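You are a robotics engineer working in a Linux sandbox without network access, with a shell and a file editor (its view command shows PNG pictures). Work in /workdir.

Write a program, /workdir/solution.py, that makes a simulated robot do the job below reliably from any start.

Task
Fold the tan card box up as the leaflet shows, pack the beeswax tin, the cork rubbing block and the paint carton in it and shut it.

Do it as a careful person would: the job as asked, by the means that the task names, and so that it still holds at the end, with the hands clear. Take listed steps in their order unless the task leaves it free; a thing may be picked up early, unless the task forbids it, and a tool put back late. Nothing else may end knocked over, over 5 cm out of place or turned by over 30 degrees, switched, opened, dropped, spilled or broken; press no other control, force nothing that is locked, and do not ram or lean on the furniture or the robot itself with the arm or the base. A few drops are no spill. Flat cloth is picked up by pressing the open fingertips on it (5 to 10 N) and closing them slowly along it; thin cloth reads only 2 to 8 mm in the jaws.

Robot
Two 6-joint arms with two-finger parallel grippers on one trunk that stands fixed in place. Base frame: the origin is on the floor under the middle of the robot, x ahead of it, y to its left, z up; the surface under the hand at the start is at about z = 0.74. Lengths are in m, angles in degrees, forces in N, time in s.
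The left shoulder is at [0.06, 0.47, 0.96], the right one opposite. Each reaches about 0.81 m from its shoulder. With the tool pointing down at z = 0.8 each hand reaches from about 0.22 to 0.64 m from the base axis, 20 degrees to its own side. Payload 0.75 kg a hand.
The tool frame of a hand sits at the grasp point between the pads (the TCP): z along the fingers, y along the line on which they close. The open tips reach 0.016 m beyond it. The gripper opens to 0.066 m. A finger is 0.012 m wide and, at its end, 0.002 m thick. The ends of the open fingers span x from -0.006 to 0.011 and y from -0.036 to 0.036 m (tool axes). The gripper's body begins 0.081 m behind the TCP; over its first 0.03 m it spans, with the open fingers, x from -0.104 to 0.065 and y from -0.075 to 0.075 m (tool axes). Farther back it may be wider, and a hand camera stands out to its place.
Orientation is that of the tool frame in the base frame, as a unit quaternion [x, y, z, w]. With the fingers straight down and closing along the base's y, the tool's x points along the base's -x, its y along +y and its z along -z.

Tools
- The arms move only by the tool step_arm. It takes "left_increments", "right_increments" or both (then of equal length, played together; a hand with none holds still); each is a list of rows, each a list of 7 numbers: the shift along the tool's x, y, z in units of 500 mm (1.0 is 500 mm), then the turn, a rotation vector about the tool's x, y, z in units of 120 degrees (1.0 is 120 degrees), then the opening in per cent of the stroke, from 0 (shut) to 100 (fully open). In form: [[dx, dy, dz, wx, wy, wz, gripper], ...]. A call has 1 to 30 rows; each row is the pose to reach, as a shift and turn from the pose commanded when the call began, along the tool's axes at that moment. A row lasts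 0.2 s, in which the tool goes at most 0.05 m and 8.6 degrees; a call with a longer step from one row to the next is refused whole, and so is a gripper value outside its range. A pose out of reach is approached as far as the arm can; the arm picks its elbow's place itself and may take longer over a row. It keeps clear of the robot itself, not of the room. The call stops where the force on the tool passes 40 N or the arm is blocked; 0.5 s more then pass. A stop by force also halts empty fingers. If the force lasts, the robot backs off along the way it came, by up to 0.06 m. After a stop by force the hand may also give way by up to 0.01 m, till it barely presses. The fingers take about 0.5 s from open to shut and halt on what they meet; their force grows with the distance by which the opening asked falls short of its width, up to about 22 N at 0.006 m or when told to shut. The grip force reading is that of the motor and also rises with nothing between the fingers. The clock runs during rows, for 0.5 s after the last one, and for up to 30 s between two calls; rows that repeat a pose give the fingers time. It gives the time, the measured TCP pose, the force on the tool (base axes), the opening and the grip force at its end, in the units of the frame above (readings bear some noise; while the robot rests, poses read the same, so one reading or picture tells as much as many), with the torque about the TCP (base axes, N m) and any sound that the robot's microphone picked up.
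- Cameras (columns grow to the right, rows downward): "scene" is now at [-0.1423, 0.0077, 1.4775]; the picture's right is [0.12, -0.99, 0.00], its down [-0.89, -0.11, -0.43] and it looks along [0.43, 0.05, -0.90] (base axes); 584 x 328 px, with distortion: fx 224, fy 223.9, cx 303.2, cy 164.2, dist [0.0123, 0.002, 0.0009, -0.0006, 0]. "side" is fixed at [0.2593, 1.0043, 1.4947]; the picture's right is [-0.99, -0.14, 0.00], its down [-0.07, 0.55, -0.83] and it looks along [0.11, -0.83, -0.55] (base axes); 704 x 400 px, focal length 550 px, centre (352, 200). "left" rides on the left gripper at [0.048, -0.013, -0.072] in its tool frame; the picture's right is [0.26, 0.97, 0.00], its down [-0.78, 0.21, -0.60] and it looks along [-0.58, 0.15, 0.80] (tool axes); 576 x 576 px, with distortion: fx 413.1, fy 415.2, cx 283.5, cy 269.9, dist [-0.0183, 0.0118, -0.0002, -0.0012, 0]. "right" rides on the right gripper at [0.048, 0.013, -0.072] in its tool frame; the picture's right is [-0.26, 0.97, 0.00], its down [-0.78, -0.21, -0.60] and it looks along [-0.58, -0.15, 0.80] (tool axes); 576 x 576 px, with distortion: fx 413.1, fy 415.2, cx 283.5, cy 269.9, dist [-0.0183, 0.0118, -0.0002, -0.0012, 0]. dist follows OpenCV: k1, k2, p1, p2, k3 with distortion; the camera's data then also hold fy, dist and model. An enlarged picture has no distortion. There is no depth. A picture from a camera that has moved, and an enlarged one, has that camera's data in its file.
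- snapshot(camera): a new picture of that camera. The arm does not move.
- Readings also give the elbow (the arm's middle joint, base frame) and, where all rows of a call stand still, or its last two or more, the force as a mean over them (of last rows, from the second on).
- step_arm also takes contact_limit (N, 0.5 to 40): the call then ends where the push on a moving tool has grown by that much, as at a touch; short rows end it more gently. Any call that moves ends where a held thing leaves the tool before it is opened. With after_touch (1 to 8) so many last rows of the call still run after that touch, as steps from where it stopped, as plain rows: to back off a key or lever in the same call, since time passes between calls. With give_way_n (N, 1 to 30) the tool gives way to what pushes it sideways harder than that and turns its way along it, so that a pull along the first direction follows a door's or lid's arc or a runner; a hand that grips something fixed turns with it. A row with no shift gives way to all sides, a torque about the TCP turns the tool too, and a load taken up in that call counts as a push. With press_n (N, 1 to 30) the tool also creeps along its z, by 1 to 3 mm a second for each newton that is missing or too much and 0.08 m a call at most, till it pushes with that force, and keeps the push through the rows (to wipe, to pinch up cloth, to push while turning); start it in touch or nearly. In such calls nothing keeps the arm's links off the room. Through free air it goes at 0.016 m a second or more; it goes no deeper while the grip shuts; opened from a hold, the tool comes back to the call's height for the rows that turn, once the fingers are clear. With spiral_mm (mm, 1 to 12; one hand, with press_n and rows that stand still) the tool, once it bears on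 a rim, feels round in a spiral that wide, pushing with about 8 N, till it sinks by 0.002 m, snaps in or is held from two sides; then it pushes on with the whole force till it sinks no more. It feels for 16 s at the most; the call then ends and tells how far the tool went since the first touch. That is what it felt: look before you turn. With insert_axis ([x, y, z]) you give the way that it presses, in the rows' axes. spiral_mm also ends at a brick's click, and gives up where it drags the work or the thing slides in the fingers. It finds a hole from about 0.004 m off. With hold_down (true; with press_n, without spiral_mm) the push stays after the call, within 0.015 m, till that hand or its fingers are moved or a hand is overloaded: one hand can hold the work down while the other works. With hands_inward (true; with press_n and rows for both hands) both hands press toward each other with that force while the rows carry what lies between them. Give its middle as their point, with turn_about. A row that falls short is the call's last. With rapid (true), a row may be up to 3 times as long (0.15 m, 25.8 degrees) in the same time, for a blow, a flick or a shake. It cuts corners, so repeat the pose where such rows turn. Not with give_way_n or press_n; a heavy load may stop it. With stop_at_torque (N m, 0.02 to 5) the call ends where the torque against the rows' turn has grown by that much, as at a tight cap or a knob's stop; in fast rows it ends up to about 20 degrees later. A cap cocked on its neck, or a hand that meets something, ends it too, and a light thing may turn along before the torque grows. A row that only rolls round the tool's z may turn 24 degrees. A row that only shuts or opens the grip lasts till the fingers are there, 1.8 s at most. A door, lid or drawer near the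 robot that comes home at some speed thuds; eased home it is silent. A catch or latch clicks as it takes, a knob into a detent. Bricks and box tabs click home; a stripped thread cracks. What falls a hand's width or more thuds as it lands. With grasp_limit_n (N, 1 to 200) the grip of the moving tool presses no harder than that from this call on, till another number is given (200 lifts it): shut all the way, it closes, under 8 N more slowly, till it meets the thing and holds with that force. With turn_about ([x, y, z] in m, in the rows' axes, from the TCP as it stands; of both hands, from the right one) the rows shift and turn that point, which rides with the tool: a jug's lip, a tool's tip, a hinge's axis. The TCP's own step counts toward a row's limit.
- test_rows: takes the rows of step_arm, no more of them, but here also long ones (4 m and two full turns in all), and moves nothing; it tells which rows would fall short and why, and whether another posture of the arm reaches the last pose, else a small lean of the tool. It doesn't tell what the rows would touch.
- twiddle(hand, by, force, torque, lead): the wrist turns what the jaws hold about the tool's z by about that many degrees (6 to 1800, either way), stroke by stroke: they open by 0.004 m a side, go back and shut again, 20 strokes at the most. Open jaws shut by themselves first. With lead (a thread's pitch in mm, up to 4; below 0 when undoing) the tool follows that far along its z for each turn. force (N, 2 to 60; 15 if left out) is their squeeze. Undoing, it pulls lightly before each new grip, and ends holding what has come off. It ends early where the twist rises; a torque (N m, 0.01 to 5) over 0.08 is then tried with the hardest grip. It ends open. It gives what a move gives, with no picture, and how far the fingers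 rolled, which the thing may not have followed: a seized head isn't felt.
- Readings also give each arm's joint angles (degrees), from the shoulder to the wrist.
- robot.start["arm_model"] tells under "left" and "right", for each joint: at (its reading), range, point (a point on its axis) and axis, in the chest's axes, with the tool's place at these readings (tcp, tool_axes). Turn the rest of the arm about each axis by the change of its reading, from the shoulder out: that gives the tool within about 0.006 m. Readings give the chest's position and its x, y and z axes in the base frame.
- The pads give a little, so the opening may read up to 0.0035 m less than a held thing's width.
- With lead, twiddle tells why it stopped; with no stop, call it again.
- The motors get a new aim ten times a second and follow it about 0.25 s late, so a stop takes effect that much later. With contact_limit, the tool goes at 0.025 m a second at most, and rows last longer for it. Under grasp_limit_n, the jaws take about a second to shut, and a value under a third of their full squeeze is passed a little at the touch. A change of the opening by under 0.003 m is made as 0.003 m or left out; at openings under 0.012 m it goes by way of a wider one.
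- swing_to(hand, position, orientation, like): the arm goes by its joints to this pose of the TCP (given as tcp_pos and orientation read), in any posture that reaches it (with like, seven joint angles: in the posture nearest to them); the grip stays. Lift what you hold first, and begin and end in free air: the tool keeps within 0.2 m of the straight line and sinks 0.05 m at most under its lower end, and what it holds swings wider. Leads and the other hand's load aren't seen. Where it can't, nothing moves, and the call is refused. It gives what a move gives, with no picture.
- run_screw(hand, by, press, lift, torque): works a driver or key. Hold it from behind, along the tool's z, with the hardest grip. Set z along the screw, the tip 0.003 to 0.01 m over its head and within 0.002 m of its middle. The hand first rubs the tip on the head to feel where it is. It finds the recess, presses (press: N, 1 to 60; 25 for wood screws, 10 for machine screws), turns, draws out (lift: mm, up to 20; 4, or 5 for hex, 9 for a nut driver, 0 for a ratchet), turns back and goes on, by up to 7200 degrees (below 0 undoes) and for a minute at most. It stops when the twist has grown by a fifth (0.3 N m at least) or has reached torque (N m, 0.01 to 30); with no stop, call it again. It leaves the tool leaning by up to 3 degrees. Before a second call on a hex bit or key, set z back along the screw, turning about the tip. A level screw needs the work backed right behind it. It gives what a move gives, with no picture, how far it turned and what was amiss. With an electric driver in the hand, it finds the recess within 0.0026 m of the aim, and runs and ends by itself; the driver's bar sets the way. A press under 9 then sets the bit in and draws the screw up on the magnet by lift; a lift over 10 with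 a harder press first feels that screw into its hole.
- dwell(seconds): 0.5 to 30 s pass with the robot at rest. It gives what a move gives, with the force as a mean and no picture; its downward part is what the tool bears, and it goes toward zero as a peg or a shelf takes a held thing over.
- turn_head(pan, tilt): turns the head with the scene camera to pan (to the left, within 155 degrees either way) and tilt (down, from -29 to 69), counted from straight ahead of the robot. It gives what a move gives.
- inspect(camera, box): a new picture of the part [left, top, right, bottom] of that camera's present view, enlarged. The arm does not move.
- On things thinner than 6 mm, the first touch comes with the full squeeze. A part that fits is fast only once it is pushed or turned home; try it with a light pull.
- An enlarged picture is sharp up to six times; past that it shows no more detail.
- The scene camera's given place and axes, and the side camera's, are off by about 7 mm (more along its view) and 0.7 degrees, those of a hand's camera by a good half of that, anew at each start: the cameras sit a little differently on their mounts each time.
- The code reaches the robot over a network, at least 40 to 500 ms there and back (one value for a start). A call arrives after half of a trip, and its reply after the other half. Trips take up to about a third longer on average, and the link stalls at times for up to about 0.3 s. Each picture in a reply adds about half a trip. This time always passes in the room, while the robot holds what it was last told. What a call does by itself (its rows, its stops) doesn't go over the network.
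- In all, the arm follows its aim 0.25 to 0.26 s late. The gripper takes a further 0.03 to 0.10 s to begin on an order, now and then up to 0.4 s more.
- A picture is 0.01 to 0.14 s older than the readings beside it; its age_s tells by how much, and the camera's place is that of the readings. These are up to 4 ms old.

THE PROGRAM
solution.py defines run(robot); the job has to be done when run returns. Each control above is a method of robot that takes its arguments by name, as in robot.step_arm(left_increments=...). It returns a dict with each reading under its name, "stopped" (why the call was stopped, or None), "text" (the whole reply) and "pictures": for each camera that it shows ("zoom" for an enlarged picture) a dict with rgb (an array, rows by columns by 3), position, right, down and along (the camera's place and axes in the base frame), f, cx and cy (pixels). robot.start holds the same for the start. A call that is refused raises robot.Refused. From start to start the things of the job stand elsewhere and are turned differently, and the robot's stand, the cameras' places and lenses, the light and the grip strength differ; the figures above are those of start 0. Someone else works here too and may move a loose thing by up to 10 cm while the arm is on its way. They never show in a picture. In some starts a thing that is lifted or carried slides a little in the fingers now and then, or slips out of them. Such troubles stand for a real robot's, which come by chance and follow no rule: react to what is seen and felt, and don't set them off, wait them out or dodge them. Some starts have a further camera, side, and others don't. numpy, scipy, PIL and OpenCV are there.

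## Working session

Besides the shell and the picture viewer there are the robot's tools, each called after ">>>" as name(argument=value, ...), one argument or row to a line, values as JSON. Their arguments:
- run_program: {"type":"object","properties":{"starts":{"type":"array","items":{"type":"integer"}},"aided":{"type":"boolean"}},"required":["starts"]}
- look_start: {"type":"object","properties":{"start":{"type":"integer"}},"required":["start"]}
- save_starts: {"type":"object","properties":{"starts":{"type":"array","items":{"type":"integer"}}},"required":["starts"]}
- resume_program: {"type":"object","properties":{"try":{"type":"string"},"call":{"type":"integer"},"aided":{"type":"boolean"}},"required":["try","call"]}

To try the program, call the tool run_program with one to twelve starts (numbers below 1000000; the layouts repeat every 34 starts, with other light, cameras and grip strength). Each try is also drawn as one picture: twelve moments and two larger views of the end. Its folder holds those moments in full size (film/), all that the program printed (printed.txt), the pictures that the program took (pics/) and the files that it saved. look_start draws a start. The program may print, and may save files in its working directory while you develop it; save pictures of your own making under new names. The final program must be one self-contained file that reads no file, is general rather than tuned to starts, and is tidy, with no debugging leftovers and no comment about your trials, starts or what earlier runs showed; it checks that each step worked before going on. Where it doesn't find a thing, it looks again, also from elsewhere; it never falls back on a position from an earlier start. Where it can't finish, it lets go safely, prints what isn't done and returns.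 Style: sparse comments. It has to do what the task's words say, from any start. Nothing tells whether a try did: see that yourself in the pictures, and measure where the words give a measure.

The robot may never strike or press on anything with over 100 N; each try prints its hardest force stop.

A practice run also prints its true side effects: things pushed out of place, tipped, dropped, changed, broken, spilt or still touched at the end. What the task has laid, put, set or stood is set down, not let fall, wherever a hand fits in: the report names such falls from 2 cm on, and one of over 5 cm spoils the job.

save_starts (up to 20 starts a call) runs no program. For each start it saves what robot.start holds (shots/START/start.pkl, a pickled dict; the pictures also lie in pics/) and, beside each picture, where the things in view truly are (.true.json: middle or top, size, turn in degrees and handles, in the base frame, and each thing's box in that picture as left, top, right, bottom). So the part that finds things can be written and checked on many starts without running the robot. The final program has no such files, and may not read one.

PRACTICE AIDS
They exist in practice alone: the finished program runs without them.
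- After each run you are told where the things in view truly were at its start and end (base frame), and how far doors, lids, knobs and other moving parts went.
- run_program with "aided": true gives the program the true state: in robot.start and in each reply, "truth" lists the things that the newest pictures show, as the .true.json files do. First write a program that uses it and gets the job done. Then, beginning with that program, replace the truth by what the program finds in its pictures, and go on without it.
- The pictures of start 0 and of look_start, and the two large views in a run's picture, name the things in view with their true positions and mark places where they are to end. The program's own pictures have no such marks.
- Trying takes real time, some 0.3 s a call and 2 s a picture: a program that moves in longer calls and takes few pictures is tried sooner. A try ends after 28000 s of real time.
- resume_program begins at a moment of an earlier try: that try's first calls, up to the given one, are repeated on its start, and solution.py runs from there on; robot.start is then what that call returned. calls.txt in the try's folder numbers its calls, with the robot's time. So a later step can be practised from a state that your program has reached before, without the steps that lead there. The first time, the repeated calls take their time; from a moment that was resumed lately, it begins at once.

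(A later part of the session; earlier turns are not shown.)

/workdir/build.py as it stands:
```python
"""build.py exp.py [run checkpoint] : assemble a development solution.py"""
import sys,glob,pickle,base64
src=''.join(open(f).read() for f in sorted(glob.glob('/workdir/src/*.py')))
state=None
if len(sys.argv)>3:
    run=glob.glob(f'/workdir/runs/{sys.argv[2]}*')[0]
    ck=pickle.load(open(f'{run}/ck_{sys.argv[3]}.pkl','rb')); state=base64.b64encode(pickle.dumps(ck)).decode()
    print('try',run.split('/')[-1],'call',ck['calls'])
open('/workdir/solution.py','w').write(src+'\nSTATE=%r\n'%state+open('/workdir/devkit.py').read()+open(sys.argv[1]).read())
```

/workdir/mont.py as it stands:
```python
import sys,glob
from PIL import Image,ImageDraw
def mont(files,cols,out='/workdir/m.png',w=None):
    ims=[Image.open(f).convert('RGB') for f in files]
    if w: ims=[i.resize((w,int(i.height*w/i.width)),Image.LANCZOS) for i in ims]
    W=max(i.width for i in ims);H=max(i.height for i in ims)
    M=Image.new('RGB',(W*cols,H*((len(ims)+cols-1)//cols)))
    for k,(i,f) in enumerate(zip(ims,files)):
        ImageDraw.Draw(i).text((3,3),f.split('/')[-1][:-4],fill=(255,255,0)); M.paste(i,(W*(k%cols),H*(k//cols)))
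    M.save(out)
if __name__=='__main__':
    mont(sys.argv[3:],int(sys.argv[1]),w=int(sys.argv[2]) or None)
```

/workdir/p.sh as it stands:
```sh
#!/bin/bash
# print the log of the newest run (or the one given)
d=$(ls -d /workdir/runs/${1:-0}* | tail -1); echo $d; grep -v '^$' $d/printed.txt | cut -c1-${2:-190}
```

```bash
cd /workdir; ./p.sh; cat > last.sh <<'E'
#!/bin/bash
# montage of the newest run's pictures: cols width pattern [run]
d=$(ls -d /workdir/runs/${4:-0}* | tail -1); python3 /workdir/mont.py $1 $2 $(ls $d/pics/*.png | grep -v '/000_' | grep -E "${3:-.}" | tail -${N:-30})
E
chmod +x last.sh; ./last.sh 3 560
```

```text
/workdir/runs/010_start4
 r goal [  0. -10.  70.] miss [ 0.6 -2.6  2.1] w66.0 F [-7. -8.  4.] box 326,27,741,5 
 r goal [  0. -10.  10.] miss [1.2 0.1 2.3] w66.0 F [-4. -5.  4.] box 326,27,741,5 
 r goal [  0. -10.  10.] miss [ 0.5  0.6 -0.2] w66.0 F [-6. -6.  4.] box 326,27,741,5 
0 r goal [  0. -10.   3.] miss [1.  2.2 2.7] w65.8 F [-5. -6.  7.] box 326,29,741,5 
4 r goal [  0. -10.   3.] miss [1.3 2.3 2.6] w65.9 F [ 1.  2. 12.] box 327,29,741,5 
8 r goal [  0. -10.   3.] miss [1.3 2.2 2.4] w65.9 F [ 4.  5. 19.] box 327,29,741,5 
12 r goal [  0. -10.   3.] miss [1.4 2.2 2.4] w65.9 F [ 2.  3. 23.] box 327,29,741,5 
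 l goal [116.   15.9  74.2] miss [1.9 1.8 0.8] w66.0 F [-9.  9.  1.] box 327,29,741,5 
 l goal [116.   15.9  12.2] miss [ 0.8 -0.   2.1] w66.0 F [ 1. -1.  2.] box 327,29,741,5 
 l goal [116.   15.9  12.2] miss [0.  0.5 0.1] w66.0 F [ 3. -3.  3.] box 327,29,741,5 
 l goal [114.   15.9   4.2] miss [0.8 1.2 2.4] w66.0 F [ 3.  1. 16.] box 327,29,741,5 
 l goal [107.   15.9   4.2] miss [3.6 0.4 3.2] w65.2 F [13. -7.  2.] box 327,29,741,5 
 l goal [107.   15.9   4.2] miss [-2.9 -2.5  3.3] w66.0 F [ 9. -0.  6.] box 327,29,741,5 
3 l goal [107.2  15.9   6.3] miss [-5.8 -3.3  1. ] w66.0 F [2. 3. 7.] box 327,29,741,5 
6 l goal [107.   15.9   8.4] miss [-6.8 -2.5 -0.9] w66.0 F [ 8. -6. -1.] box 327,29,741,5 
10 l goal [106.6  15.9  11.2] miss [-7.9 -2.6 -3.7] w66.0 F [10. -8. -5.] box 327,29,741,5 
15 l goal [105.6  15.9  14.6] miss [-10.9  -1.2  -6.9] w66.0 F [ 8. -9. -6.] box 327,29,741,5 
22 l goal [103.7  15.9  19.2] miss [-11.2  -1.9  -8.1] w66.0 F [  8. -10.  -6.] box 327,29,741,5 
30 l goal [100.8  15.9  23.9] miss [-8.7 -0.4 -6.4] w66.0 F [  9. -11.  -5.] box 327,29,741,5 
40 l goal [95.9 15.9 29.1] miss [-4.9 -0.1 -5.3] w66.0 F [  9. -11.  -5.] box 327,29,741,5 
50 l goal [89.9 15.9 33.4] miss [-0.2 -0.2 -1.1] w66.0 F [ 10. -11.  -5.] box 327,29,741,5 
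60 l goal [82.9 15.9 36.5] miss [-0.3 -0.5 -1.7] w66.0 F [ 10. -10.  -5.] box 327,29,741,5 
70 l goal [75.2 15.9 39.7] miss [-0.1 -0.3 -1.7] w66.0 F [  9. -10.  -5.] box 327,29,741,5 
80 l goal [67.  15.9 41.6] miss [-0.2 -0.5 -1.2] w66.0 F [  9. -10.  -5.] box 327,29,741,5 
90 l goal [58.5 15.9 42. ] miss [ 0.4  0.7 -2. ] w66.0 F [  9. -10.  -5.] box 327,29,741,5 
100 l goal [50.  15.9 41. ] miss [ 0.7 -0.1 -1.3] w66.0 F [ 7. -9. -4.] box 327,29,741,5 
110 l goal [41.8 15.9 38.4] miss [ 1.2  0.1 -1.4] w66.0 F [  8. -10.  -4.] box 327,29,741,5 
120 l goal [34.1 15.9 34.5] miss [ 0.3  0.7 -0.8] w66.0 F [ 7. -9. -5.] box 327,29,741,5 
 l goal [92.  15.9 44.2] miss [-0.4  0.9 -0.3] w66.0 F [-8.  9.  1.] box 327,29,741,5 
 l goal [97.  15.9 94.2] miss [-0.   0.8 -2.2] w66.0 F [-0.  1. -5.] box 327,29,741,5 
 r goal [  0. -10.   3.] miss [1.4 1.9 2.3] w65.9 F [-1.  1. 26.] box 327,29,741,5 
 r goal [  0. -10.   3.] miss [1.4 1.9 2.3] w65.9 F [-1.  1. 27.] box 327,29,741,5 
 r goal [  0. -10.   3.] miss [1.4 1.9 2.3] w65.9 F [-0.  1. 27.] box 327,29,741,5 
```

View /workdir/m.png

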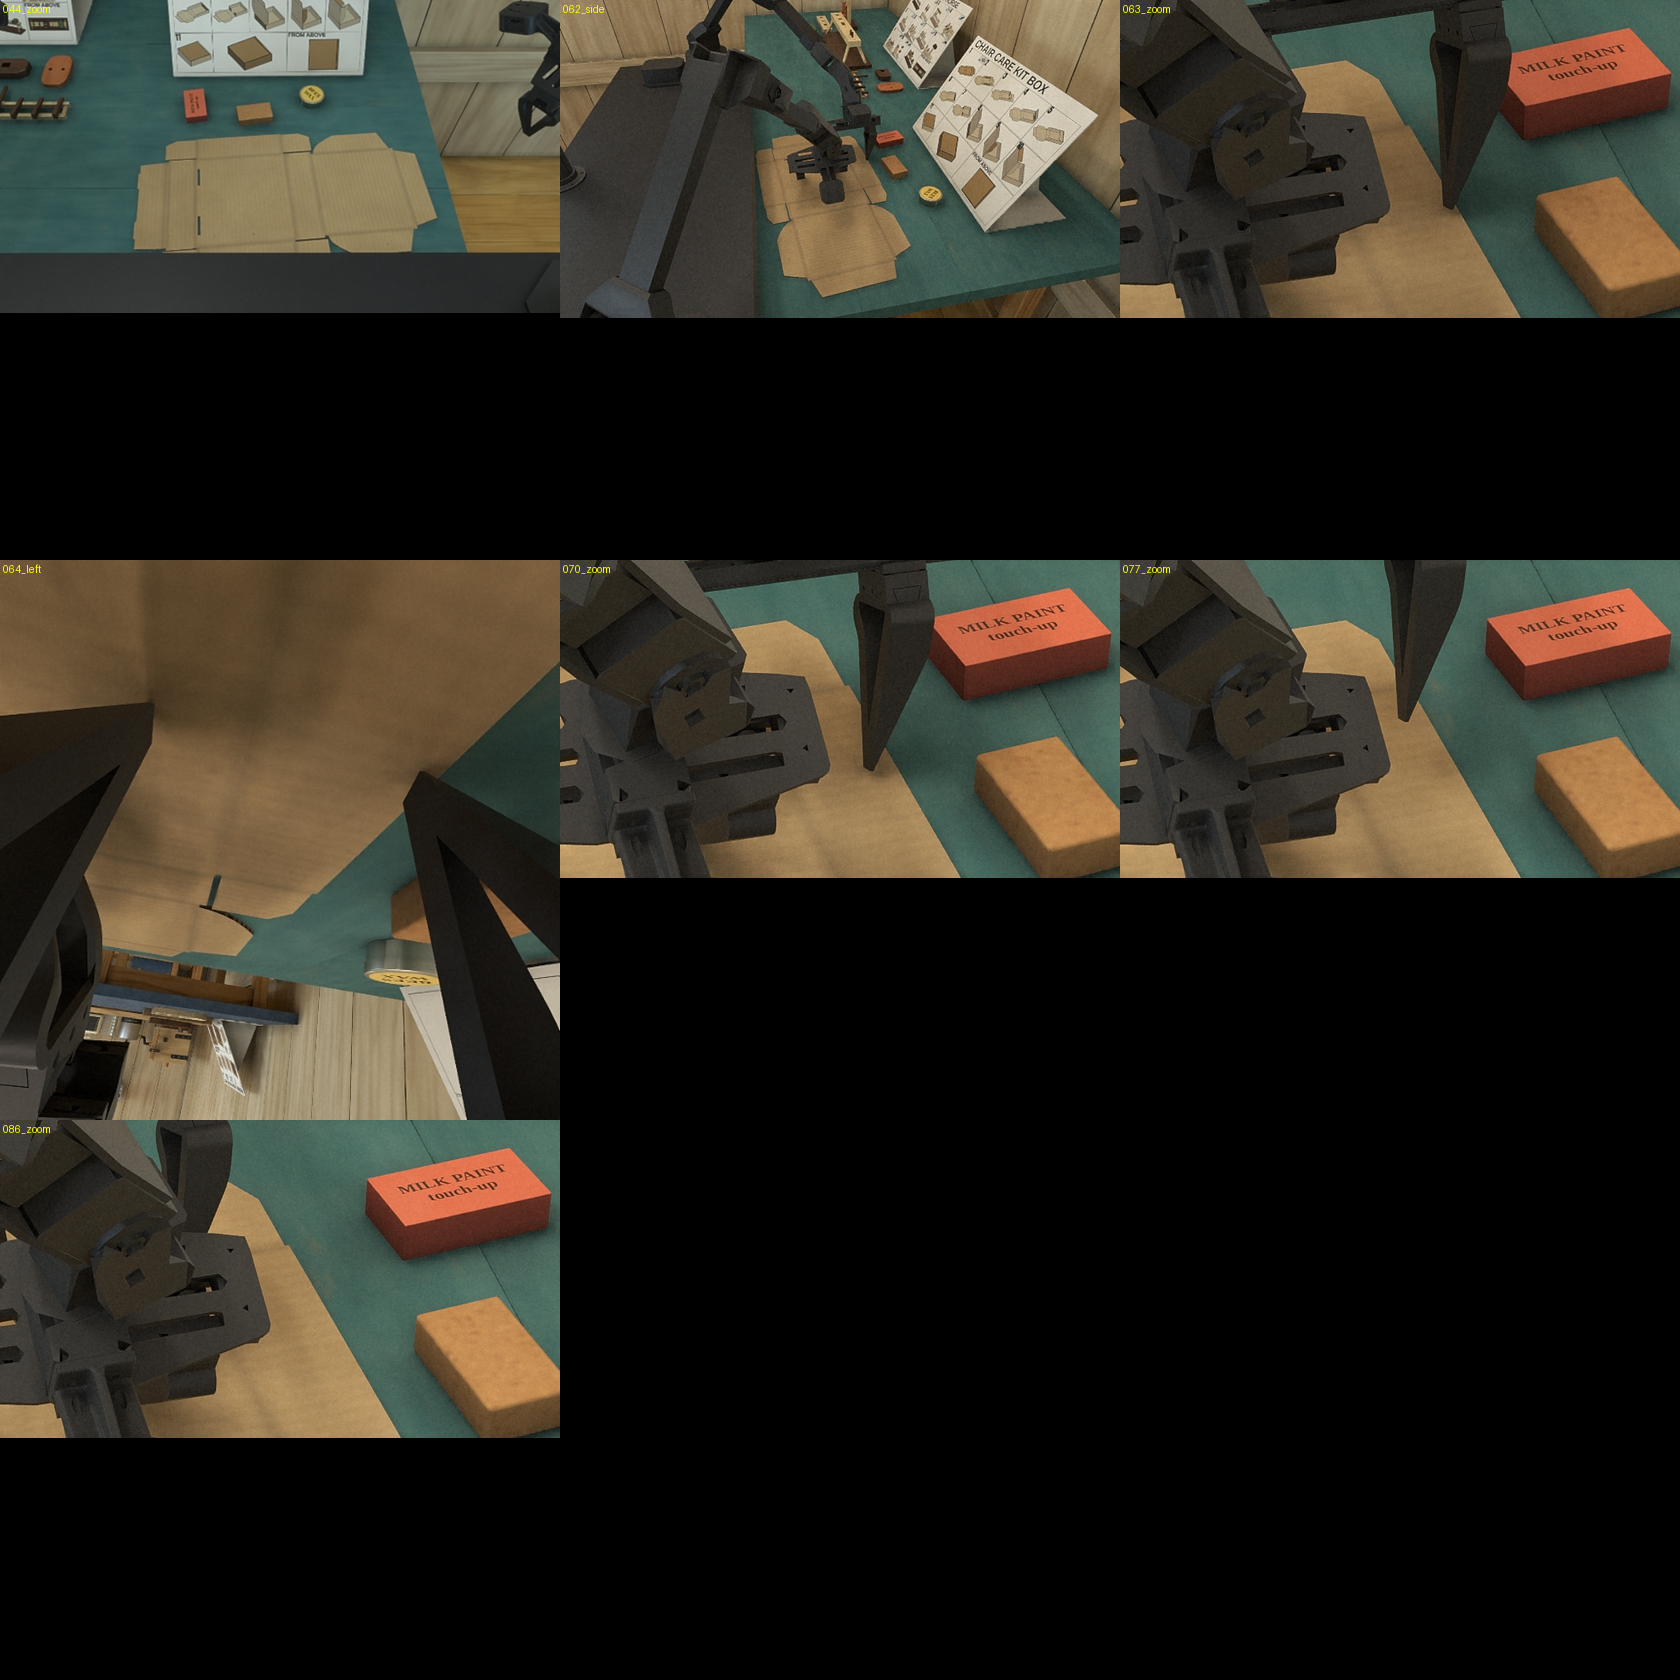

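```bash
cd /workdir && ls && wc -l src/*.py devkit.py exp.py build.py && cat src/a_base.py src/b_arm.py src/d_rig.py
```

```text
006_start1.fit
006_start4.fit
build.py
dev.py
devkit.py
exp.py
geo.py
kin.py
kin_c.py
last.sh
lib0.py
m.png
m1.png
mont.py
p.sh
pics
rect.py
rect_raw.png
runs
shots
solution.py
src
start0
t1.py
t2.py
t3.py
t4.py
t5.py
t6.py
t7.py
tab.py
vis0.py
   66 src/a_base.py
   90 src/b_arm.py
   97 src/c_vision.py
   91 src/d_rig.py
  123 src/e_survey.py
   55 src/f_job.py
   48 devkit.py
   23 exp.py
    9 build.py
  602 total
import cv2
import numpy as np
from scipy.ndimage import map_coordinates
from scipy.optimize import least_squares
from scipy.spatial.transform import Rotation

# Lengths are in mm. The box frame lies on the table under the middle of the
# box's floor: Y points to the front wall, X to the side away from the robot.
TABLE = 740.0
CARD = 3.0
TIP = 16.0
STROKE = 66.0
HANDS = ("left", "right")
EX, EY, EZ = np.eye(3)


class Failed(Exception):
    pass


def vec(*a):
    return np.array(a, float)


def unit(v):
    return np.asarray(v, float) / np.linalg.norm(v)


def expm(w):
    return cv2.Rodrigues(np.asarray(w, float))[0]


def logm(R):
    return Rotation.from_matrix(R).as_rotvec()


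def rot(axis, deg):
    return expm(unit(axis) * np.radians(deg))


def frame(z, y):
    z = unit(z)
    y = unit(y - z * (z @ y))
    return np.column_stack([np.cross(y, z), y, z])


def polar(r, deg):
    return r * np.cos(np.radians(deg)), r * np.sin(np.radians(deg))


class Place:
    """A pose on the table."""

    def __init__(self, x, y, yaw):
        self.x, self.y, self.yaw = x, y, yaw
        self.o, self.R = vec(x, y, TABLE), rot(EZ, yaw)

    def world(self, p):
        return np.asarray(p, float) @ self.R.T + self.o

    def local(self, p):
        return (np.asarray(p, float) - self.o) @ self.R

    def __str__(self):
        return "(%.1f, %.1f, %.1f deg)" % (self.x, self.y, self.yaw)


class Arm:
    """Kinematics of one arm, with its joint offsets and friction."""

    USED = [0, 1, 3, 4, 5, 6]
    FRICTION = np.radians([0.14, 1.1, 0.35, 0.13, 0.18, 0.14])
    STIFFNESS = vec(80, 130, 230, 30, 40, 10) * 1000

    def __init__(self, name, start):
        m = start["arm_model"][name]
        chest = vec(*start["chest position"]) * 1000
        self.name = name
        self.at = np.radians(m["at"])[self.USED]
        self.range = np.radians(m["range"])[self.USED]
        self.points = np.array(m["point"])[self.USED] * 1000 + chest
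        self.axes = np.array([unit(m["axis"][i]) for i in self.USED])
        self.tcp = vec(*m["tcp"]) * 1000 + chest
        self.tool = Rotation.from_matrix(np.array(m["tool_axes"]).T).as_matrix()
        self.calib = np.zeros(15)
        self.bias = np.zeros(6)
        self.way = np.zeros(6)
        self.read(start)
        self.aim = self.reading
        self.goal = self.pose()
        self.gap = min(self.width, STROKE)

    def fk(self, q):
        R, t, axes, points = np.eye(3), np.zeros(3), [], []
        for a, c, d in zip(self.axes, self.points, q - self.at):
            axes.append(R @ a)
            points.append(R @ c + t)
            Q = expm(a * d)
            t, R = t + R @ (c - Q @ c), R @ Q
        p, axes = R @ self.tcp + t, np.array(axes)
        return p, R @ self.tool, np.vstack([np.cross(axes, p - points).T, axes.T])

    def true_fk(self, q, calib=None, lever=None):
        c = self.calib if calib is None else calib
        lever = self.fk(q)[2][2] if lever is None else lever
        d = c[:6].copy()
        d[[1, 2, 4]] += c[6:9] * (lever[[1, 2, 4]] + (500, 290, 0)) / 1000
        p, R, J = self.fk(q + d)
        return p + TIP * R[:, 2], R, J

    def ik(self, tip, R, q):
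        """Joint readings at which the fingertips truly lie at this pose, and the miss."""
        w = vec(1, 1, 1, 200, 200, 200)
        for _ in range(40):
            p, Q, J = self.true_fk(q)
            e = np.r_[tip - TIP * R[:, 2] - p + TIP * Q[:, 2], logm(R @ Q.T)] * w
            if np.abs(e).max() < 0.03:
                break
            J = J * w[:, None]
            step = np.linalg.solve(J.T @ J + 30 * np.eye(6), J.T @ e)
            q = q + step * min(1, 0.3 / np.abs(step).max())
            q = np.clip(q, self.range[:, 0] + 0.04, self.range[:, 1] - 0.04)
        return q, np.linalg.norm(e)

    def read(self, reply):
        pos = vec(*reply[self.name + "_tcp_pos"]) * 1000
        R = Rotation.from_quat(reply[self.name + "_orientation"]).as_matrix()
        q = np.radians(reply[self.name + "_joint angles"])[self.USED]
        p, Q, J = self.fk(q)
        w = vec(20, 20, 20, 1600, 1600, 1600)
        e = np.r_[pos - p, logm(R @ Q.T)] * w
        A = np.vstack([J * w[:, None], np.eye(6) * 2000])
        self.q = q + np.linalg.lstsq(A, np.r_[e, np.zeros(6)], rcond=None)[0]
        self.reading = pos, R
        self.width = reply[self.name + "_gripper_width"] * 1000

    def pose(self):
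        return self.true_fk(self.q)[:2]

    def sag(self, J):
        return np.radians(vec(0, -0.45 + 0.003 * (J[2, 1] + 490), 0, 0, 0, 0)) + self.bias

    def aims(self, path):
        """Poses to command, so that the arm follows the path in spite of its friction."""
        q, out = self.q, []
        for tip, R, gap, force in path:
            nxt, miss = self.ik(tip, R, q)
            if miss > 12:
                raise Failed("the %s hand can't reach %s" % (self.name, tip.round()))
            self.way = np.clip(self.way + (nxt - q) / np.radians(0.15), -1, 1)
            q, J = nxt, self.fk(nxt)[2]
            push = 0 if force is None else J[:3].T @ force / self.STIFFNESS
            out.append((*self.fk(q + self.sag(J) + self.way * self.FRICTION + push)[:2], gap))
        self.wanted = q
        return out


def tool(look, point=0.0, lean=0.0):
    """Tool axes: its camera faces the bearing `look`, its fingers lean toward the bearing `point`."""
    R = rot(EZ, look) @ np.diag([-1.0, 1, -1])
    return rot(vec(*polar(1, point - 90), 0), lean) @ R


class Rig:
    """Moves the fingertips along paths given in the base frame."""

    def __init__(self, robot):
        self.robot = robot
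        self.arms = {h: Arm(h, robot.start) for h in HANDS}
        self.reply = robot.start

    def take(self, reply):
        self.reply = reply
        for arm in self.arms.values():
            arm.read(reply)

    def path(self, hand, *stations, step=25.0, turn=6.0):
        """Straight lines through stations (tip, axes, gap, force); what is None stays as it was."""
        arm = self.arms[hand]
        (p, R), gap, out = arm.goal, arm.gap, []
        for station in stations:
            p1, R1, gap1, force = (*station, None, None, None)[:4]
            p1, R1 = p if p1 is None else p1, R if R1 is None else R1
            gap = gap if gap1 is None else gap1
            w = logm(R.T @ R1)
            n = max(1, int(np.ceil(max(np.linalg.norm(p1 - p) / step, np.degrees(np.linalg.norm(w)) / turn))))
            out += [(p + (p1 - p) * k / n, R @ expm(w * k / n), gap, force) for k in range(1, n + 1)]
            p, R = p1, R1
        return out

    def send(self, aims, **options):
        count = max(map(len, aims.values()))
        aims = {h: a + a[-1:] * (count - len(a)) for h, a in aims.items()}
        last, rows = {h: (*self.arms[h].aim, self.arms[h].gap) for h in aims}, []
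        for k in range(count):
            turns = {h: logm(last[h][1].T @ aims[h][k][1]) for h in aims}
            n = 1 + int(max(max(np.linalg.norm(aims[h][k][0] - last[h][0]) / 48,
                                np.degrees(np.linalg.norm(turns[h])) / 8.3) for h in aims))
            for t in np.arange(1, n + 1) / n:
                rows.append({h: (last[h][0] + (aims[h][k][0] - last[h][0]) * t,
                                 last[h][1] @ expm(turns[h] * t), aims[h][k][2]) for h in aims})
            last = rows[-1]
        for k in range(0, len(rows), 30):
            part, call = rows[k:k + 30], {}
            for h in aims:
                p0, R0 = self.arms[h].aim
                call[h + "_increments"] = [
                    [*(R0.T @ (p - p0) / 500).tolist(), *(np.degrees(logm(R0.T @ R)) / 120).tolist(),
                     float(np.clip(gap / STROKE * 100, 0, 100))] for p, R, gap in (row[h] for row in part)]
            self.take(self.robot.step_arm(**call, **options))
            for h in aims:
                self.arms[h].aim, self.arms[h].gap = part[-1][h][:2], part[-1][h][2]
            if self.reply["stopped"]:
                for h in aims:
                    self.arms[h].aim = self.arms[h].reading
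                    self.arms[h].goal = self.arms[h].pose()
                print("stopped:", self.reply["stopped"])
                return False
        return True

    def play(self, paths, **options):
        aims = {h: self.arms[h].aims(path) for h, path in paths.items()}
        for h, path in paths.items():
            self.arms[h].goal = path[-1][:2]
        return self.send(aims, **options)

    def move(self, hand, *stations, step=25.0, turn=6.0, **options):
        return self.play({hand: self.path(hand, *stations, step=step, turn=turn)}, **options)

    def miss(self, hand):
        arm = self.arms[hand]
        return arm.pose()[0] - arm.goal[0]

    def settle(self, hand, within=1.5, tries=3):
        """In free air: correct what the friction left over."""
        arm = self.arms[hand]
        for _ in range(tries):
            if np.linalg.norm(self.miss(hand)) < within:
                break
            short = arm.wanted - arm.q
            lagging = (short * arm.way > 0) & (np.abs(arm.way) > 0.6)
            arm.bias = np.clip(arm.bias + 0.6 * short * lagging, -0.012, 0.012)
            self.move(hand, (None,))

    def look(self, camera):
        return View(self.robot.snapshot(camera=camera)["pictures"][camera])
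```

```bash
cd /workdir && cat src/c_vision.py src/e_survey.py
```

```text
# One half of the flat blank's outline; None breaks the line at a slit.
OUTLINE = [
    (0, 188.7), (33, 188.7), (35, 191.7), (66, 191.7), (68, 188.7), (86, 188.7), (88.7, 135.6),
    (93, 135.6), None, (95, 135.6), (95, 142.7), (128.7, 142.7), (138.3, 123), (138.3, 83.3),
    (140.3, 83.3), (140.3, -83.3), (138.3, -83.3), (138.3, -119.3), (128.3, -139), (95, -139), None,
    (87.3, -141.7), (95, -142.6), (103, -148), (110, -156), (117, -166), (123, -176), (127.7, -185.3),
    (127.7, -274.3), (87.3, -290), (87.3, -297.3), (82, -297.3), (70.5, -337.5), (0, -337.5), None,
    (32.7, 82), (32.7, 77.3), (69, 77.3), (69, 82), (32.7, 82)]


def blank_edges(step=4):
    points, normals = [], []
    for a, b in zip(OUTLINE, OUTLINE[1:]):
        if a and b:
            a, d = vec(*a), vec(*b) - a
            n = int(np.linalg.norm(d) / step)
            for k in range(n):
                p = a + d * (k + 0.5) / n
                for s in (1, -1):
                    points.append((s * p[0], p[1], CARD))
                    normals.append(unit((-s * d[1], d[0], 0)))
    return np.array(points), np.array(normals)


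class View:
    """An undistorted picture with its camera's pose."""

    def __init__(self, pic):
        self.f = vec(pic["f"], pic.get("fy", pic["f"]))
        self.c = vec(pic["cx"], pic["cy"])
        self.rgb = np.ascontiguousarray(pic["rgb"])
        if pic.get("dist") is not None:
            K = np.array([[self.f[0], 0, self.c[0]], [0, self.f[1], self.c[1]], [0, 0, 1]])
            self.rgb = cv2.undistort(self.rgb, K, vec(*pic["dist"]))
        axes = np.column_stack([pic["right"], pic["down"], pic["along"]])
        self.given = vec(*pic["position"]) * 1000, Rotation.from_matrix(axes).as_matrix()
        self.pose = self.given
        im = cv2.GaussianBlur(self.rgb.astype(np.float32), (0, 0), 0.8)
        top = im.max(2)
        self.tan = im[..., 0] - im[..., 2]
        grey = ((top - im.min(2) < 0.24 * top) | (top < 25)).astype(np.uint8)
        self.hidden = cv2.dilate(cv2.morphologyEx(grey, cv2.MORPH_OPEN, np.ones((11, 11))), np.ones((7, 7)))

    def pixels(self, P, pose=None):
        p, R = pose or self.pose
        d = (np.atleast_2d(P) - p) @ R
        return self.c + self.f * d[:, :2] / np.maximum(d[:, 2:], 1)

    def on_plane(self, uv, z):
        p, R = self.pose
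        uv = np.atleast_2d(uv)
        rays = np.c_[(uv - self.c) / self.f, np.ones(len(uv))] @ R.T
        return p + rays * ((z - p[2]) / rays[:, 2:])

    def sample(self, image, uv, outside, order=1):
        return map_coordinates(image, [uv[..., 1], uv[..., 0]], order=order, cval=outside)

    def find_edges(self, P, N, reach, pose=None):
        """Where the card ends near the flat edge points P: their indices, pixels and normals."""
        p, R = pose or self.pose
        u = self.pixels(P, pose)
        t = self.pixels(P + np.cross(N, EZ), pose) - u
        n = self.pixels(P + N, pose) - u
        t /= np.linalg.norm(t, axis=1, keepdims=True) + 1e-9
        n -= t * (n * t).sum(1, keepdims=True)
        n /= np.linalg.norm(n, axis=1, keepdims=True) + 1e-9
        s = np.arange(-reach - 1, reach + 1.01, 0.5)
        S = u[:, None] + n[:, None] * s[None, :, None]
        v, hidden = self.sample(self.tan, S, np.nan), self.sample(self.hidden, S, 1, 0)
        g = np.nan_to_num(v[:, :-4] - v[:, 4:]) * (hidden[:, 2:-2] == 0)
        i, k = np.arange(len(P)), g.argmax(1)
        ok = (g[i, k] > 10) & (k > 0) & (k < g.shape[1] - 1) & ((P - p) @ R[:, 2] > 30)
        k = np.clip(k, 1, g.shape[1] - 2)
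        bend = np.minimum(g[i, k - 1] - 2 * g[i, k] + g[i, k + 1], -1e-6)
        off = s[2:-2][k] + np.clip(0.25 * (g[i, k - 1] - g[i, k + 1]) / bend, -0.5, 0.5)
        return i[ok], (u + n * off[:, None])[ok], n[ok]

    def align(self, P, N, reaches, turn=(0, 0, 0)):
        """The camera pose that lays the edge points on the picture, and how many fit."""
        p, R = self.pose
        pivot = p + 100 * R[:, 2]

        def moved(x):
            Q = expm(R @ x[3:])
            return pivot + Q @ (p - pivot) + x[:3], Q @ R

        x = np.r_[0.0, 0, 0, turn]
        for reach in reaches:
            i, uv, n = self.find_edges(P, N, reach, moved(x))
            weight = max(reach / 8, 0.5) / vec(8, 8, 8, 0.06, 0.06, 0.06)
            fit = least_squares(
                lambda y: np.r_[((self.pixels(P[i], moved(y)) - uv) * n).sum(1), y * weight], x,
                loss="cauchy", f_scale=max(reach / 6, 0.7), x_scale=[1] * 3 + [0.01] * 3, max_nfev=12)
            x = fit.x
        return moved(x), int((np.abs(fit.fun[:-6]) < 1).sum())


def colour_masks(rgb):
    r, g, b = np.moveaxis(rgb.astype(np.float32) + 1, -1, 0)
    return (r > 1.3 * b) & (r > 1.03 * g) & (r < 1.55 * g) & (r > 45), (g > 1.15 * r) & (b > r * 0.95)


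class Survey:
    """Finds the blank and uses it as the target that ties cameras and arms together."""

    def __init__(self, rig):
        self.rig = rig
        self.P, self.N = blank_edges()
        self.head_fix = np.zeros(6)
        self.head = None

    def aim_head(self, pan=0, tilt=52):
        self.rig.take(self.rig.robot.turn_head(pan=pan, tilt=tilt))
        self.head = self.rig.look("scene")

    def fixed(self, pose, fix):
        p, R = pose
        return p + R @ fix[:3], R @ expm(fix[3:])

    def zoom(self, points):
        """An enlarged head camera picture that takes in these points."""
        uv = self.head.pixels(points)
        height, width = self.head.rgb.shape[:2]
        half = max(np.ptp(uv[:, 0]), np.ptp(uv[:, 1]) * width / height, width / 6) / 2
        half = vec(half, half * height / width)
        middle = (uv.min(0) + uv.max(0)) / 2
        box = np.clip(np.r_[middle - half, middle + half], 0, (width, height) * 2)
        view = View(self.rig.robot.inspect(camera="scene", box=[int(v) for v in box])["pictures"]["zoom"])
        view.pose = self.fixed(view.given, self.head_fix)
        return view

    def table_view(self):
        return self.zoom([(x, y, TABLE) for x in (200, 700) for y in (-500, 430)])

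    def search_blank(self, view):
        xs, ys = np.arange(0, 760, 3.0), np.arange(-660, 560, 3.0)
        grid = np.stack([*np.meshgrid(xs, ys, indexing="ij"), np.full((len(xs), len(ys)), TABLE + CARD)], -1)
        uv = view.pixels(grid.reshape(-1, 3)).reshape(len(xs), len(ys), 2).astype(np.float32)
        card, table = colour_masks(cv2.remap(view.rgb, uv, None, cv2.INTER_LINEAR))
        side = np.array([p for p in OUTLINE[:-6] if p])
        shape = np.r_[side, side[::-1] * (-1, 1)] + (0, 75)
        best = 0, None
        for yaw in range(-60, 61, 3):
            inside = np.zeros((211, 211), np.uint8)
            cv2.fillPoly(inside, [np.int32((shape @ rot(EZ, yaw)[:2, :2].T)[:, ::-1] / 3 + 105.5)], 1)
            outer = cv2.dilate(inside, np.ones((9, 9))) - inside
            inner = inside - cv2.erode(inside, np.ones((9, 9)))
            weights = (0.8 * inner + 0.2 * inside - outer).astype(np.float32)
            score = cv2.filter2D(card.astype(np.float32) - table, -1, weights) / np.abs(weights).sum()
            score -= 2 * cv2.filter2D((~card).astype(np.float32), -1, inside.astype(np.float32)) / inside.sum() / 4
            i, j = np.unravel_index(score.argmax(), score.shape)
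            if score[i, j] > best[0]:
                x, y, _ = vec(xs[i], ys[j], 0) + rot(EZ, yaw) @ (0, 75, 0)
                best = score[i, j], Place(x, y, yaw)
        return best[1] if best[0] > 0.3 else None

    def track_blank(self, view, box, reaches=(8, 5, 3, 2)):
        """The blank's place from its outline, and how many points of that fit."""
        x = vec(box.x, box.y, box.yaw)
        for reach in reaches:
            box = Place(*x)
            i, uv, n = view.find_edges(box.world(self.P), self.N @ box.R.T, reach)
            if len(i) < 30:
                return box, 0
            fit = least_squares(lambda y: ((view.pixels(Place(*y).world(self.P[i])) - uv) * n).sum(1), x,
                                loss="cauchy", f_scale=max(reach / 5, 0.7))
            x = fit.x
        return Place(*x), int((np.abs(fit.fun) < 1).sum())

    def find_blank(self):
        view = self.table_view()
        box = self.search_blank(view)
        if box is not None:
            box, count = self.track_blank(view, box)
        return box if box is not None and count > 150 else None

    def hand_pose(self, arm, shot, calib):
        q, lever, offset, turn = shot
        tip, R, _ = arm.true_fk(q, calib, lever)
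        return tip + R @ (offset + calib[9:12]), R @ expm(calib[12:]) @ turn

    def hand_view(self, hand):
        arm, view = self.rig.arms[hand], self.rig.look(hand)
        p, R, J = arm.fk(arm.q)
        view.shot = arm.q, J[2], R.T @ (view.given[0] - p) - TIP * EZ, R.T @ view.given[1]
        view.pose = self.hand_pose(arm, view.shot, arm.calib)
        return view

    def adjust(self, views, box, guess):
        """Joint offsets, camera mounts and the blank's place that agree with all pictures."""
        arms = self.rig.arms
        arm_spread = np.r_[np.radians([1, 1.2, 1.5, 2.5, 2.5, 2.5, 2, 2, 2]), 3, 3, 3, [0.005] * 3]
        spread = np.r_[arm_spread, arm_spread, 5, 5, 7, [0.01] * 3, 10, 10, 1]
        prior = np.r_[np.zeros(36), guess.x, guess.y, guess.yaw]
        part = {"left": slice(0, 15), "right": slice(15, 30), "scene": slice(30, 36)}

        def pose(name, view, x):
            if name == "scene":
                return self.fixed(view.given, x[part[name]])
            return self.hand_pose(arms[name], view.shot, x[part[name]])

        def misfit(k, x):
            (name, view), (i, uv, n) = views[k], found[k]
            return ((view.pixels(Place(*x[36:]).world(self.P[i]), pose(name, view, x)) - uv) * n).sum(1)

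        found = [v.find_edges(box.world(self.P), self.N @ box.R.T, 3) for _, v in views]
        x = np.r_[arms["left"].calib, arms["right"].calib, self.head_fix, box.x, box.y, box.yaw]
        for scale in (50, 10, 3, 1, 1, 1):
            H, g = np.eye(39), (x - prior) / spread
            for k, (name, _) in enumerate(views):
                r, J = misfit(k, x), np.zeros((len(found[k][0]), 39))
                for j in np.r_[part[name], 36:39]:
                    J[:, j] = (misfit(k, x + 0.01 * spread * np.eye(39)[j]) - r) / 0.01
                w = 0.06 / (1 + (r / scale) ** 2)
                H, g = H + J.T @ (J * w[:, None]), g + J.T @ (w * r)
            x = x - spread * np.linalg.solve(H, g)
        arms["left"].calib, arms["right"].calib, self.head_fix = x[:15], x[15:30], x[30:36]
        return Place(*x[36:]), [float(np.mean(np.abs(misfit(k, x)) < 1.5)) for k in range(len(views))]
```

```bash
cd /workdir && cat src/f_job.py devkit.py exp.py build.py p.sh last.sh mont.py
```

```text
class Job:
    def __init__(self, robot):
        self.rig = Rig(robot)
        self.survey = Survey(self.rig)
        self.box = None

    def park(self, *hands):
        paths = {}
        for h in hands:
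            tip = self.rig.arms[h].goal[0]
            side = 1 if h == "left" else -1
            paths[h] = self.rig.path(h, (vec(tip[0], tip[1], max(tip[2], TABLE + 130)),),
                                     (vec(320, side * 400, 970), tool(-side * 40)), step=40, turn=8)
        self.rig.play(paths)

    def calibrate(self):
        rig, survey = self.rig, self.survey
        box = guess = survey.find_blank()
        if box is None:
            raise Failed("the box's blank was not found")
        P, N = box.world(survey.P), survey.N @ box.R.T
        view = survey.zoom(P)
        view.pose = view.align(P, N, (6, 3, 2))[0]
        views = [("scene", view)]
        for hand, side in (("left", 1), ("right", -1)):
            for x, y, z, look, point, lean in ((-40, 110, 190, -50, 0, 0), (-50, 60, 120, 25, -90, 25),
                                               (30, 150, 110, -130, -150, 25), (0, 120, 90, -85, -90, 10),
                                               (-10, 30, 130, 80, -60, 40), (-70, 40, 100, -20, 0, 20)):
                tip = vec(min(box.x, 340) + x, side * max(side * box.y + y - 20, -40 + y), TABLE + z)
                rig.move(hand, (tip, tool(side * look, side * point, lean), STROKE), step=40, turn=8)
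                view = survey.hand_view(hand)
                P, N = box.world(survey.P), survey.N @ box.R.T
                first = not any(name == hand for name, _ in views)
                turns = [(0, 0, 0)] + first * [(0.05, 0, 0), (-0.05, 0, 0), (0, 0.05, 0), (0, -0.05, 0)]
                pose, count = max((view.align(P, N, (50, 30, 20, 12, 8, 5, 3), t) for t in turns), key=lambda r: r[1])
                print(hand, count)
                if count > 70:
                    view.pose = pose
                    views.append((hand, view))
                    if first:
                        self.readjust(views, box, guess)
            self.park(hand)
        self.box, shares = survey.adjust(views, box, guess)
        print(guess, self.box, np.round(shares, 2))

    def readjust(self, views, box, guess):
        self.survey.adjust(views, box, guess)

    def at(self, point, R, grip=(5, 0, 0), gap=None, force=None):
        """A station that puts the tool's point `grip` on a point of the box frame."""
        R = self.box.R @ R
        force = None if force is None else self.box.R @ np.asarray(force, float)
        return self.box.world(point) - R @ np.asarray(grip, float), R, gap, force

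import pickle,base64,copy,traceback,time
np.set_printoptions(precision=1,suppress=True,linewidth=200)
SHORT={'left side':'LS','right side':'RS','left front ear':'LFE','right front ear':'RFE','left back ear':'LBE','right back ear':'RBE','front wall':'FW','wall top':'WT','inner wall':'IW','back wall':'BW','lid':'LID','lid flap':'FL','left lid wing':'LW','right lid wing':'RW'}
def tr(r): return {t['name']:t for t in r.get('truth') or []}
def tstr(r):
    t=tr(r); b=t.get('tan card box')
    s='' if not b else 'box %d,%d,%d,%.0f%s '%(*[round(v*1000) for v in b['centre']],(b['yaw']%360)-180,' TILT%s'%b['tilt'] if b.get('tilt') else '')
    return s+' '.join('%s=%.0f'%(v,t['tan card box '+k]['now']) for k,v in SHORT.items() if 'tan card box '+k in t and abs(t['tan card box '+k]['now'])>1.5)
class Counted:
    def __init__(s,robot,n): s._r=robot; s.n=n; s.start=robot.start; s.Refused=robot.Refused; s.last=robot.start
    def __getattr__(s,k):
        def f(**kw):
            s.n+=1; s.last=getattr(s._r,k)(**kw)
            for key in s.last:
                if 'sound' in key or 'heard' in key: print('   SOUND',key,s.last[key])
            return s.last
        return f
def plain(o,skip): return {k:(('Place',v.x,v.y,v.yaw) if isinstance(v,Place) else v) for k,v in o.__dict__.items() if k not in skip and not callable(v)}
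def unplain(o,d):
    for k,v in d.items(): setattr(o,k,Place(*v[1:]) if isinstance(v,tuple) and v and isinstance(v[0],str) and v[0]=='Place' else v)
def checkpoint(job,name):
    job.rig.take(job.rig.robot.dwell(seconds=0.5))
    sv=job.survey
    ck=dict(calls=job.rig.robot.n,name=name,job=plain(job,('rig','survey')),arms={h:plain(a,()) for h,a in job.rig.arms.items()},survey=plain(sv,('rig','head','P','N')),
            head=sv.head and dict(f=sv.head.f,c=sv.head.c,given=sv.head.given,pose=sv.head.pose,shape=sv.head.rgb.shape))
    pickle.dump(ck,open(f'ck_{name}.pkl','wb')); print('== checkpoint',name,ck['calls'],'t%.0f'%job.rig.reply['clock'],tstr(job.rig.reply))
def make(robot):
    if STATE is None: return Job(Counted(robot,0)),None
    ck=pickle.loads(base64.b64decode(STATE))
    job=Job.__new__(Job); rig=job.rig=Rig.__new__(Rig); rig.robot=Counted(robot,ck['calls']); rig.arms={}; rig.reply=robot.start
    for h in HANDS: rig.arms[h]=Arm.__new__(Arm); unplain(rig.arms[h],ck['arms'][h])
    job.survey=Survey(rig); unplain(job.survey,ck['survey']); unplain(job,ck['job'])
    v=job.survey.head=View.__new__(View); v.__dict__.update(ck['head']); v.rgb=np.zeros(v.shape,np.uint8)
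    return job,ck['name']
def log(job,h,tag=''):
    a=job.rig.arms[h]; r=job.rig.reply
    print('%s %s goal'%(tag,h[0]),job.box.local(a.goal[0]),'miss',job.rig.miss(h)@job.box.R,'w%.1f'%a.width,'F',(np.array(r[h+'_contact_force'])@job.box.R).round(),tstr(r))
def shot(job,pts=None,cam='side'):
    b=job.box; pts=b.world(pts if pts is not None else [(x,y,z) for x in(-150,150) for y in(-200,200) for z in(0,100)])
    if cam=='scene': return job.survey.zoom(pts)
    if not hasattr(job.rig,'side'): job.rig.side=job.rig.look('side')
    uv=job.rig.side.pixels(pts); m=(uv.min(0)+uv.max(0))/2; hw=max(np.ptp(uv[:,0]),np.ptp(uv[:,1])*1.76,118)/2; hw=vec(hw,hw/1.76)
    job.rig.robot.inspect(camera='side',box=[int(v) for v in np.clip(np.r_[m-hw,m+hw],0,(704,400)*2)])
def run(robot):
    job,at=make(robot)
    try: experiment(job,at)
    except Exception: traceback.print_exc(file=__import__('sys').stdout)
    print('\n'*1500)
def experiment(job,at):
    rig=job.rig; at=job.at
    job.survey.table_view()
    RH=tool(-90,90,30); G=(0,0,0)
    rig.move('right',at((0,-10,70),RH,G,STROKE),step=40,turn=8); log(job,'right')
    rig.move('right',at((0,-10,10),RH,G),step=12); log(job,'right'); rig.settle('right'); log(job,'right')
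    for f in(0,4,8,12):
        rig.move('right',at((0,-10,3),RH,G,force=(0,0,-f))); log(job,'right',f)
    RL=tool(-90,-90,25); G=(10,33,0)
    rig.move('left',at((149,25,70),RL,G,STROKE),step=40,turn=8); log(job,'left')
    rig.move('left',at((149,25,8),RL,G),step=12); log(job,'left'); rig.settle('left'); log(job,'left')
    rig.move('left',at((147,25,0),RL,G,force=(0,0,-2)),step=4); log(job,'left')
    rig.move('left',at((140,25,0),RL,G,force=(-2,0,-2)),step=3); log(job,'left')
    rig.move('left',at((140,25,0),RL,G,force=(-5,0,-1))); log(job,'left')
    shot(job,[(140,25,0),(90,25,60)]); rig.look('left')
    for t in (3,6,10,15,22,30,40,50,60,70,80,90,100,110,120):
        x,z=polar(48.8,t); fx,fz=polar(-4*np.clip((50-t)/30,0,1),t)
        drop=np.interp(t,[0,20,60,120],[0,3,10,12])
        rig.move('left',at((91.5+x,25,z-drop),RL,G,force=(fx,0,fz)),step=3); log(job,'left',t)
        if t in(15,60,120): shot(job,[(140,25,0),(90,25,60)])
    rig.move('left',at((125,25,40),RL,G),step=6); log(job,'left')
    rig.move('left',at((130,25,90),RL,G)); log(job,'left')
    for k in range(3): rig.take(rig.robot.dwell(seconds=4)); log(job,'right')
"""build.py exp.py [run checkpoint] : assemble a development solution.py"""
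import sys,glob,pickle,base64
src=''.join(open(f).read() for f in sorted(glob.glob('/workdir/src/*.py')))
state=None
if len(sys.argv)>3:
    run=glob.glob(f'/workdir/runs/{sys.argv[2]}*')[0]
    ck=pickle.load(open(f'{run}/ck_{sys.argv[3]}.pkl','rb')); state=base64.b64encode(pickle.dumps(ck)).decode()
    print('try',run.split('/')[-1],'call',ck['calls'])
open('/workdir/solution.py','w').write(src+'\nSTATE=%r\n'%state+open('/workdir/devkit.py').read()+open(sys.argv[1]).read())
#!/bin/bash
# print the log of the newest run (or the one given)
d=$(ls -d /workdir/runs/${1:-0}* | tail -1); echo $d; grep -v '^$' $d/printed.txt | cut -c1-${2:-190}
#!/bin/bash
# montage of the newest run's pictures: cols width pattern [run]
d=$(ls -d /workdir/runs/${4:-0}* | tail -1); python3 /workdir/mont.py $1 $2 $(ls $d/pics/*.png | grep -v '/000_' | grep -E "${3:-.}" | tail -${N:-30})
import sys,glob
from PIL import Image,ImageDraw
def mont(files,cols,out='/workdir/m.png',w=None):
    ims=[Image.open(f).convert('RGB') for f in files]
    if w: ims=[i.resize((w,int(i.height*w/i.width)),Image.LANCZOS) for i in ims]
    W=max(i.width for i in ims);H=max(i.height for i in ims)
    M=Image.new('RGB',(W*cols,H*((len(ims)+cols-1)//cols)))
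    for k,(i,f) in enumerate(zip(ims,files)):
        ImageDraw.Draw(i).text((3,3),f.split('/')[-1][:-4],fill=(255,255,0)); M.paste(i,(W*(k%cols),H*(k//cols)))
    M.save(out)
if __name__=='__main__':
    mont(sys.argv[3:],int(sys.argv[1]),w=int(sys.argv[2]) or None)
```

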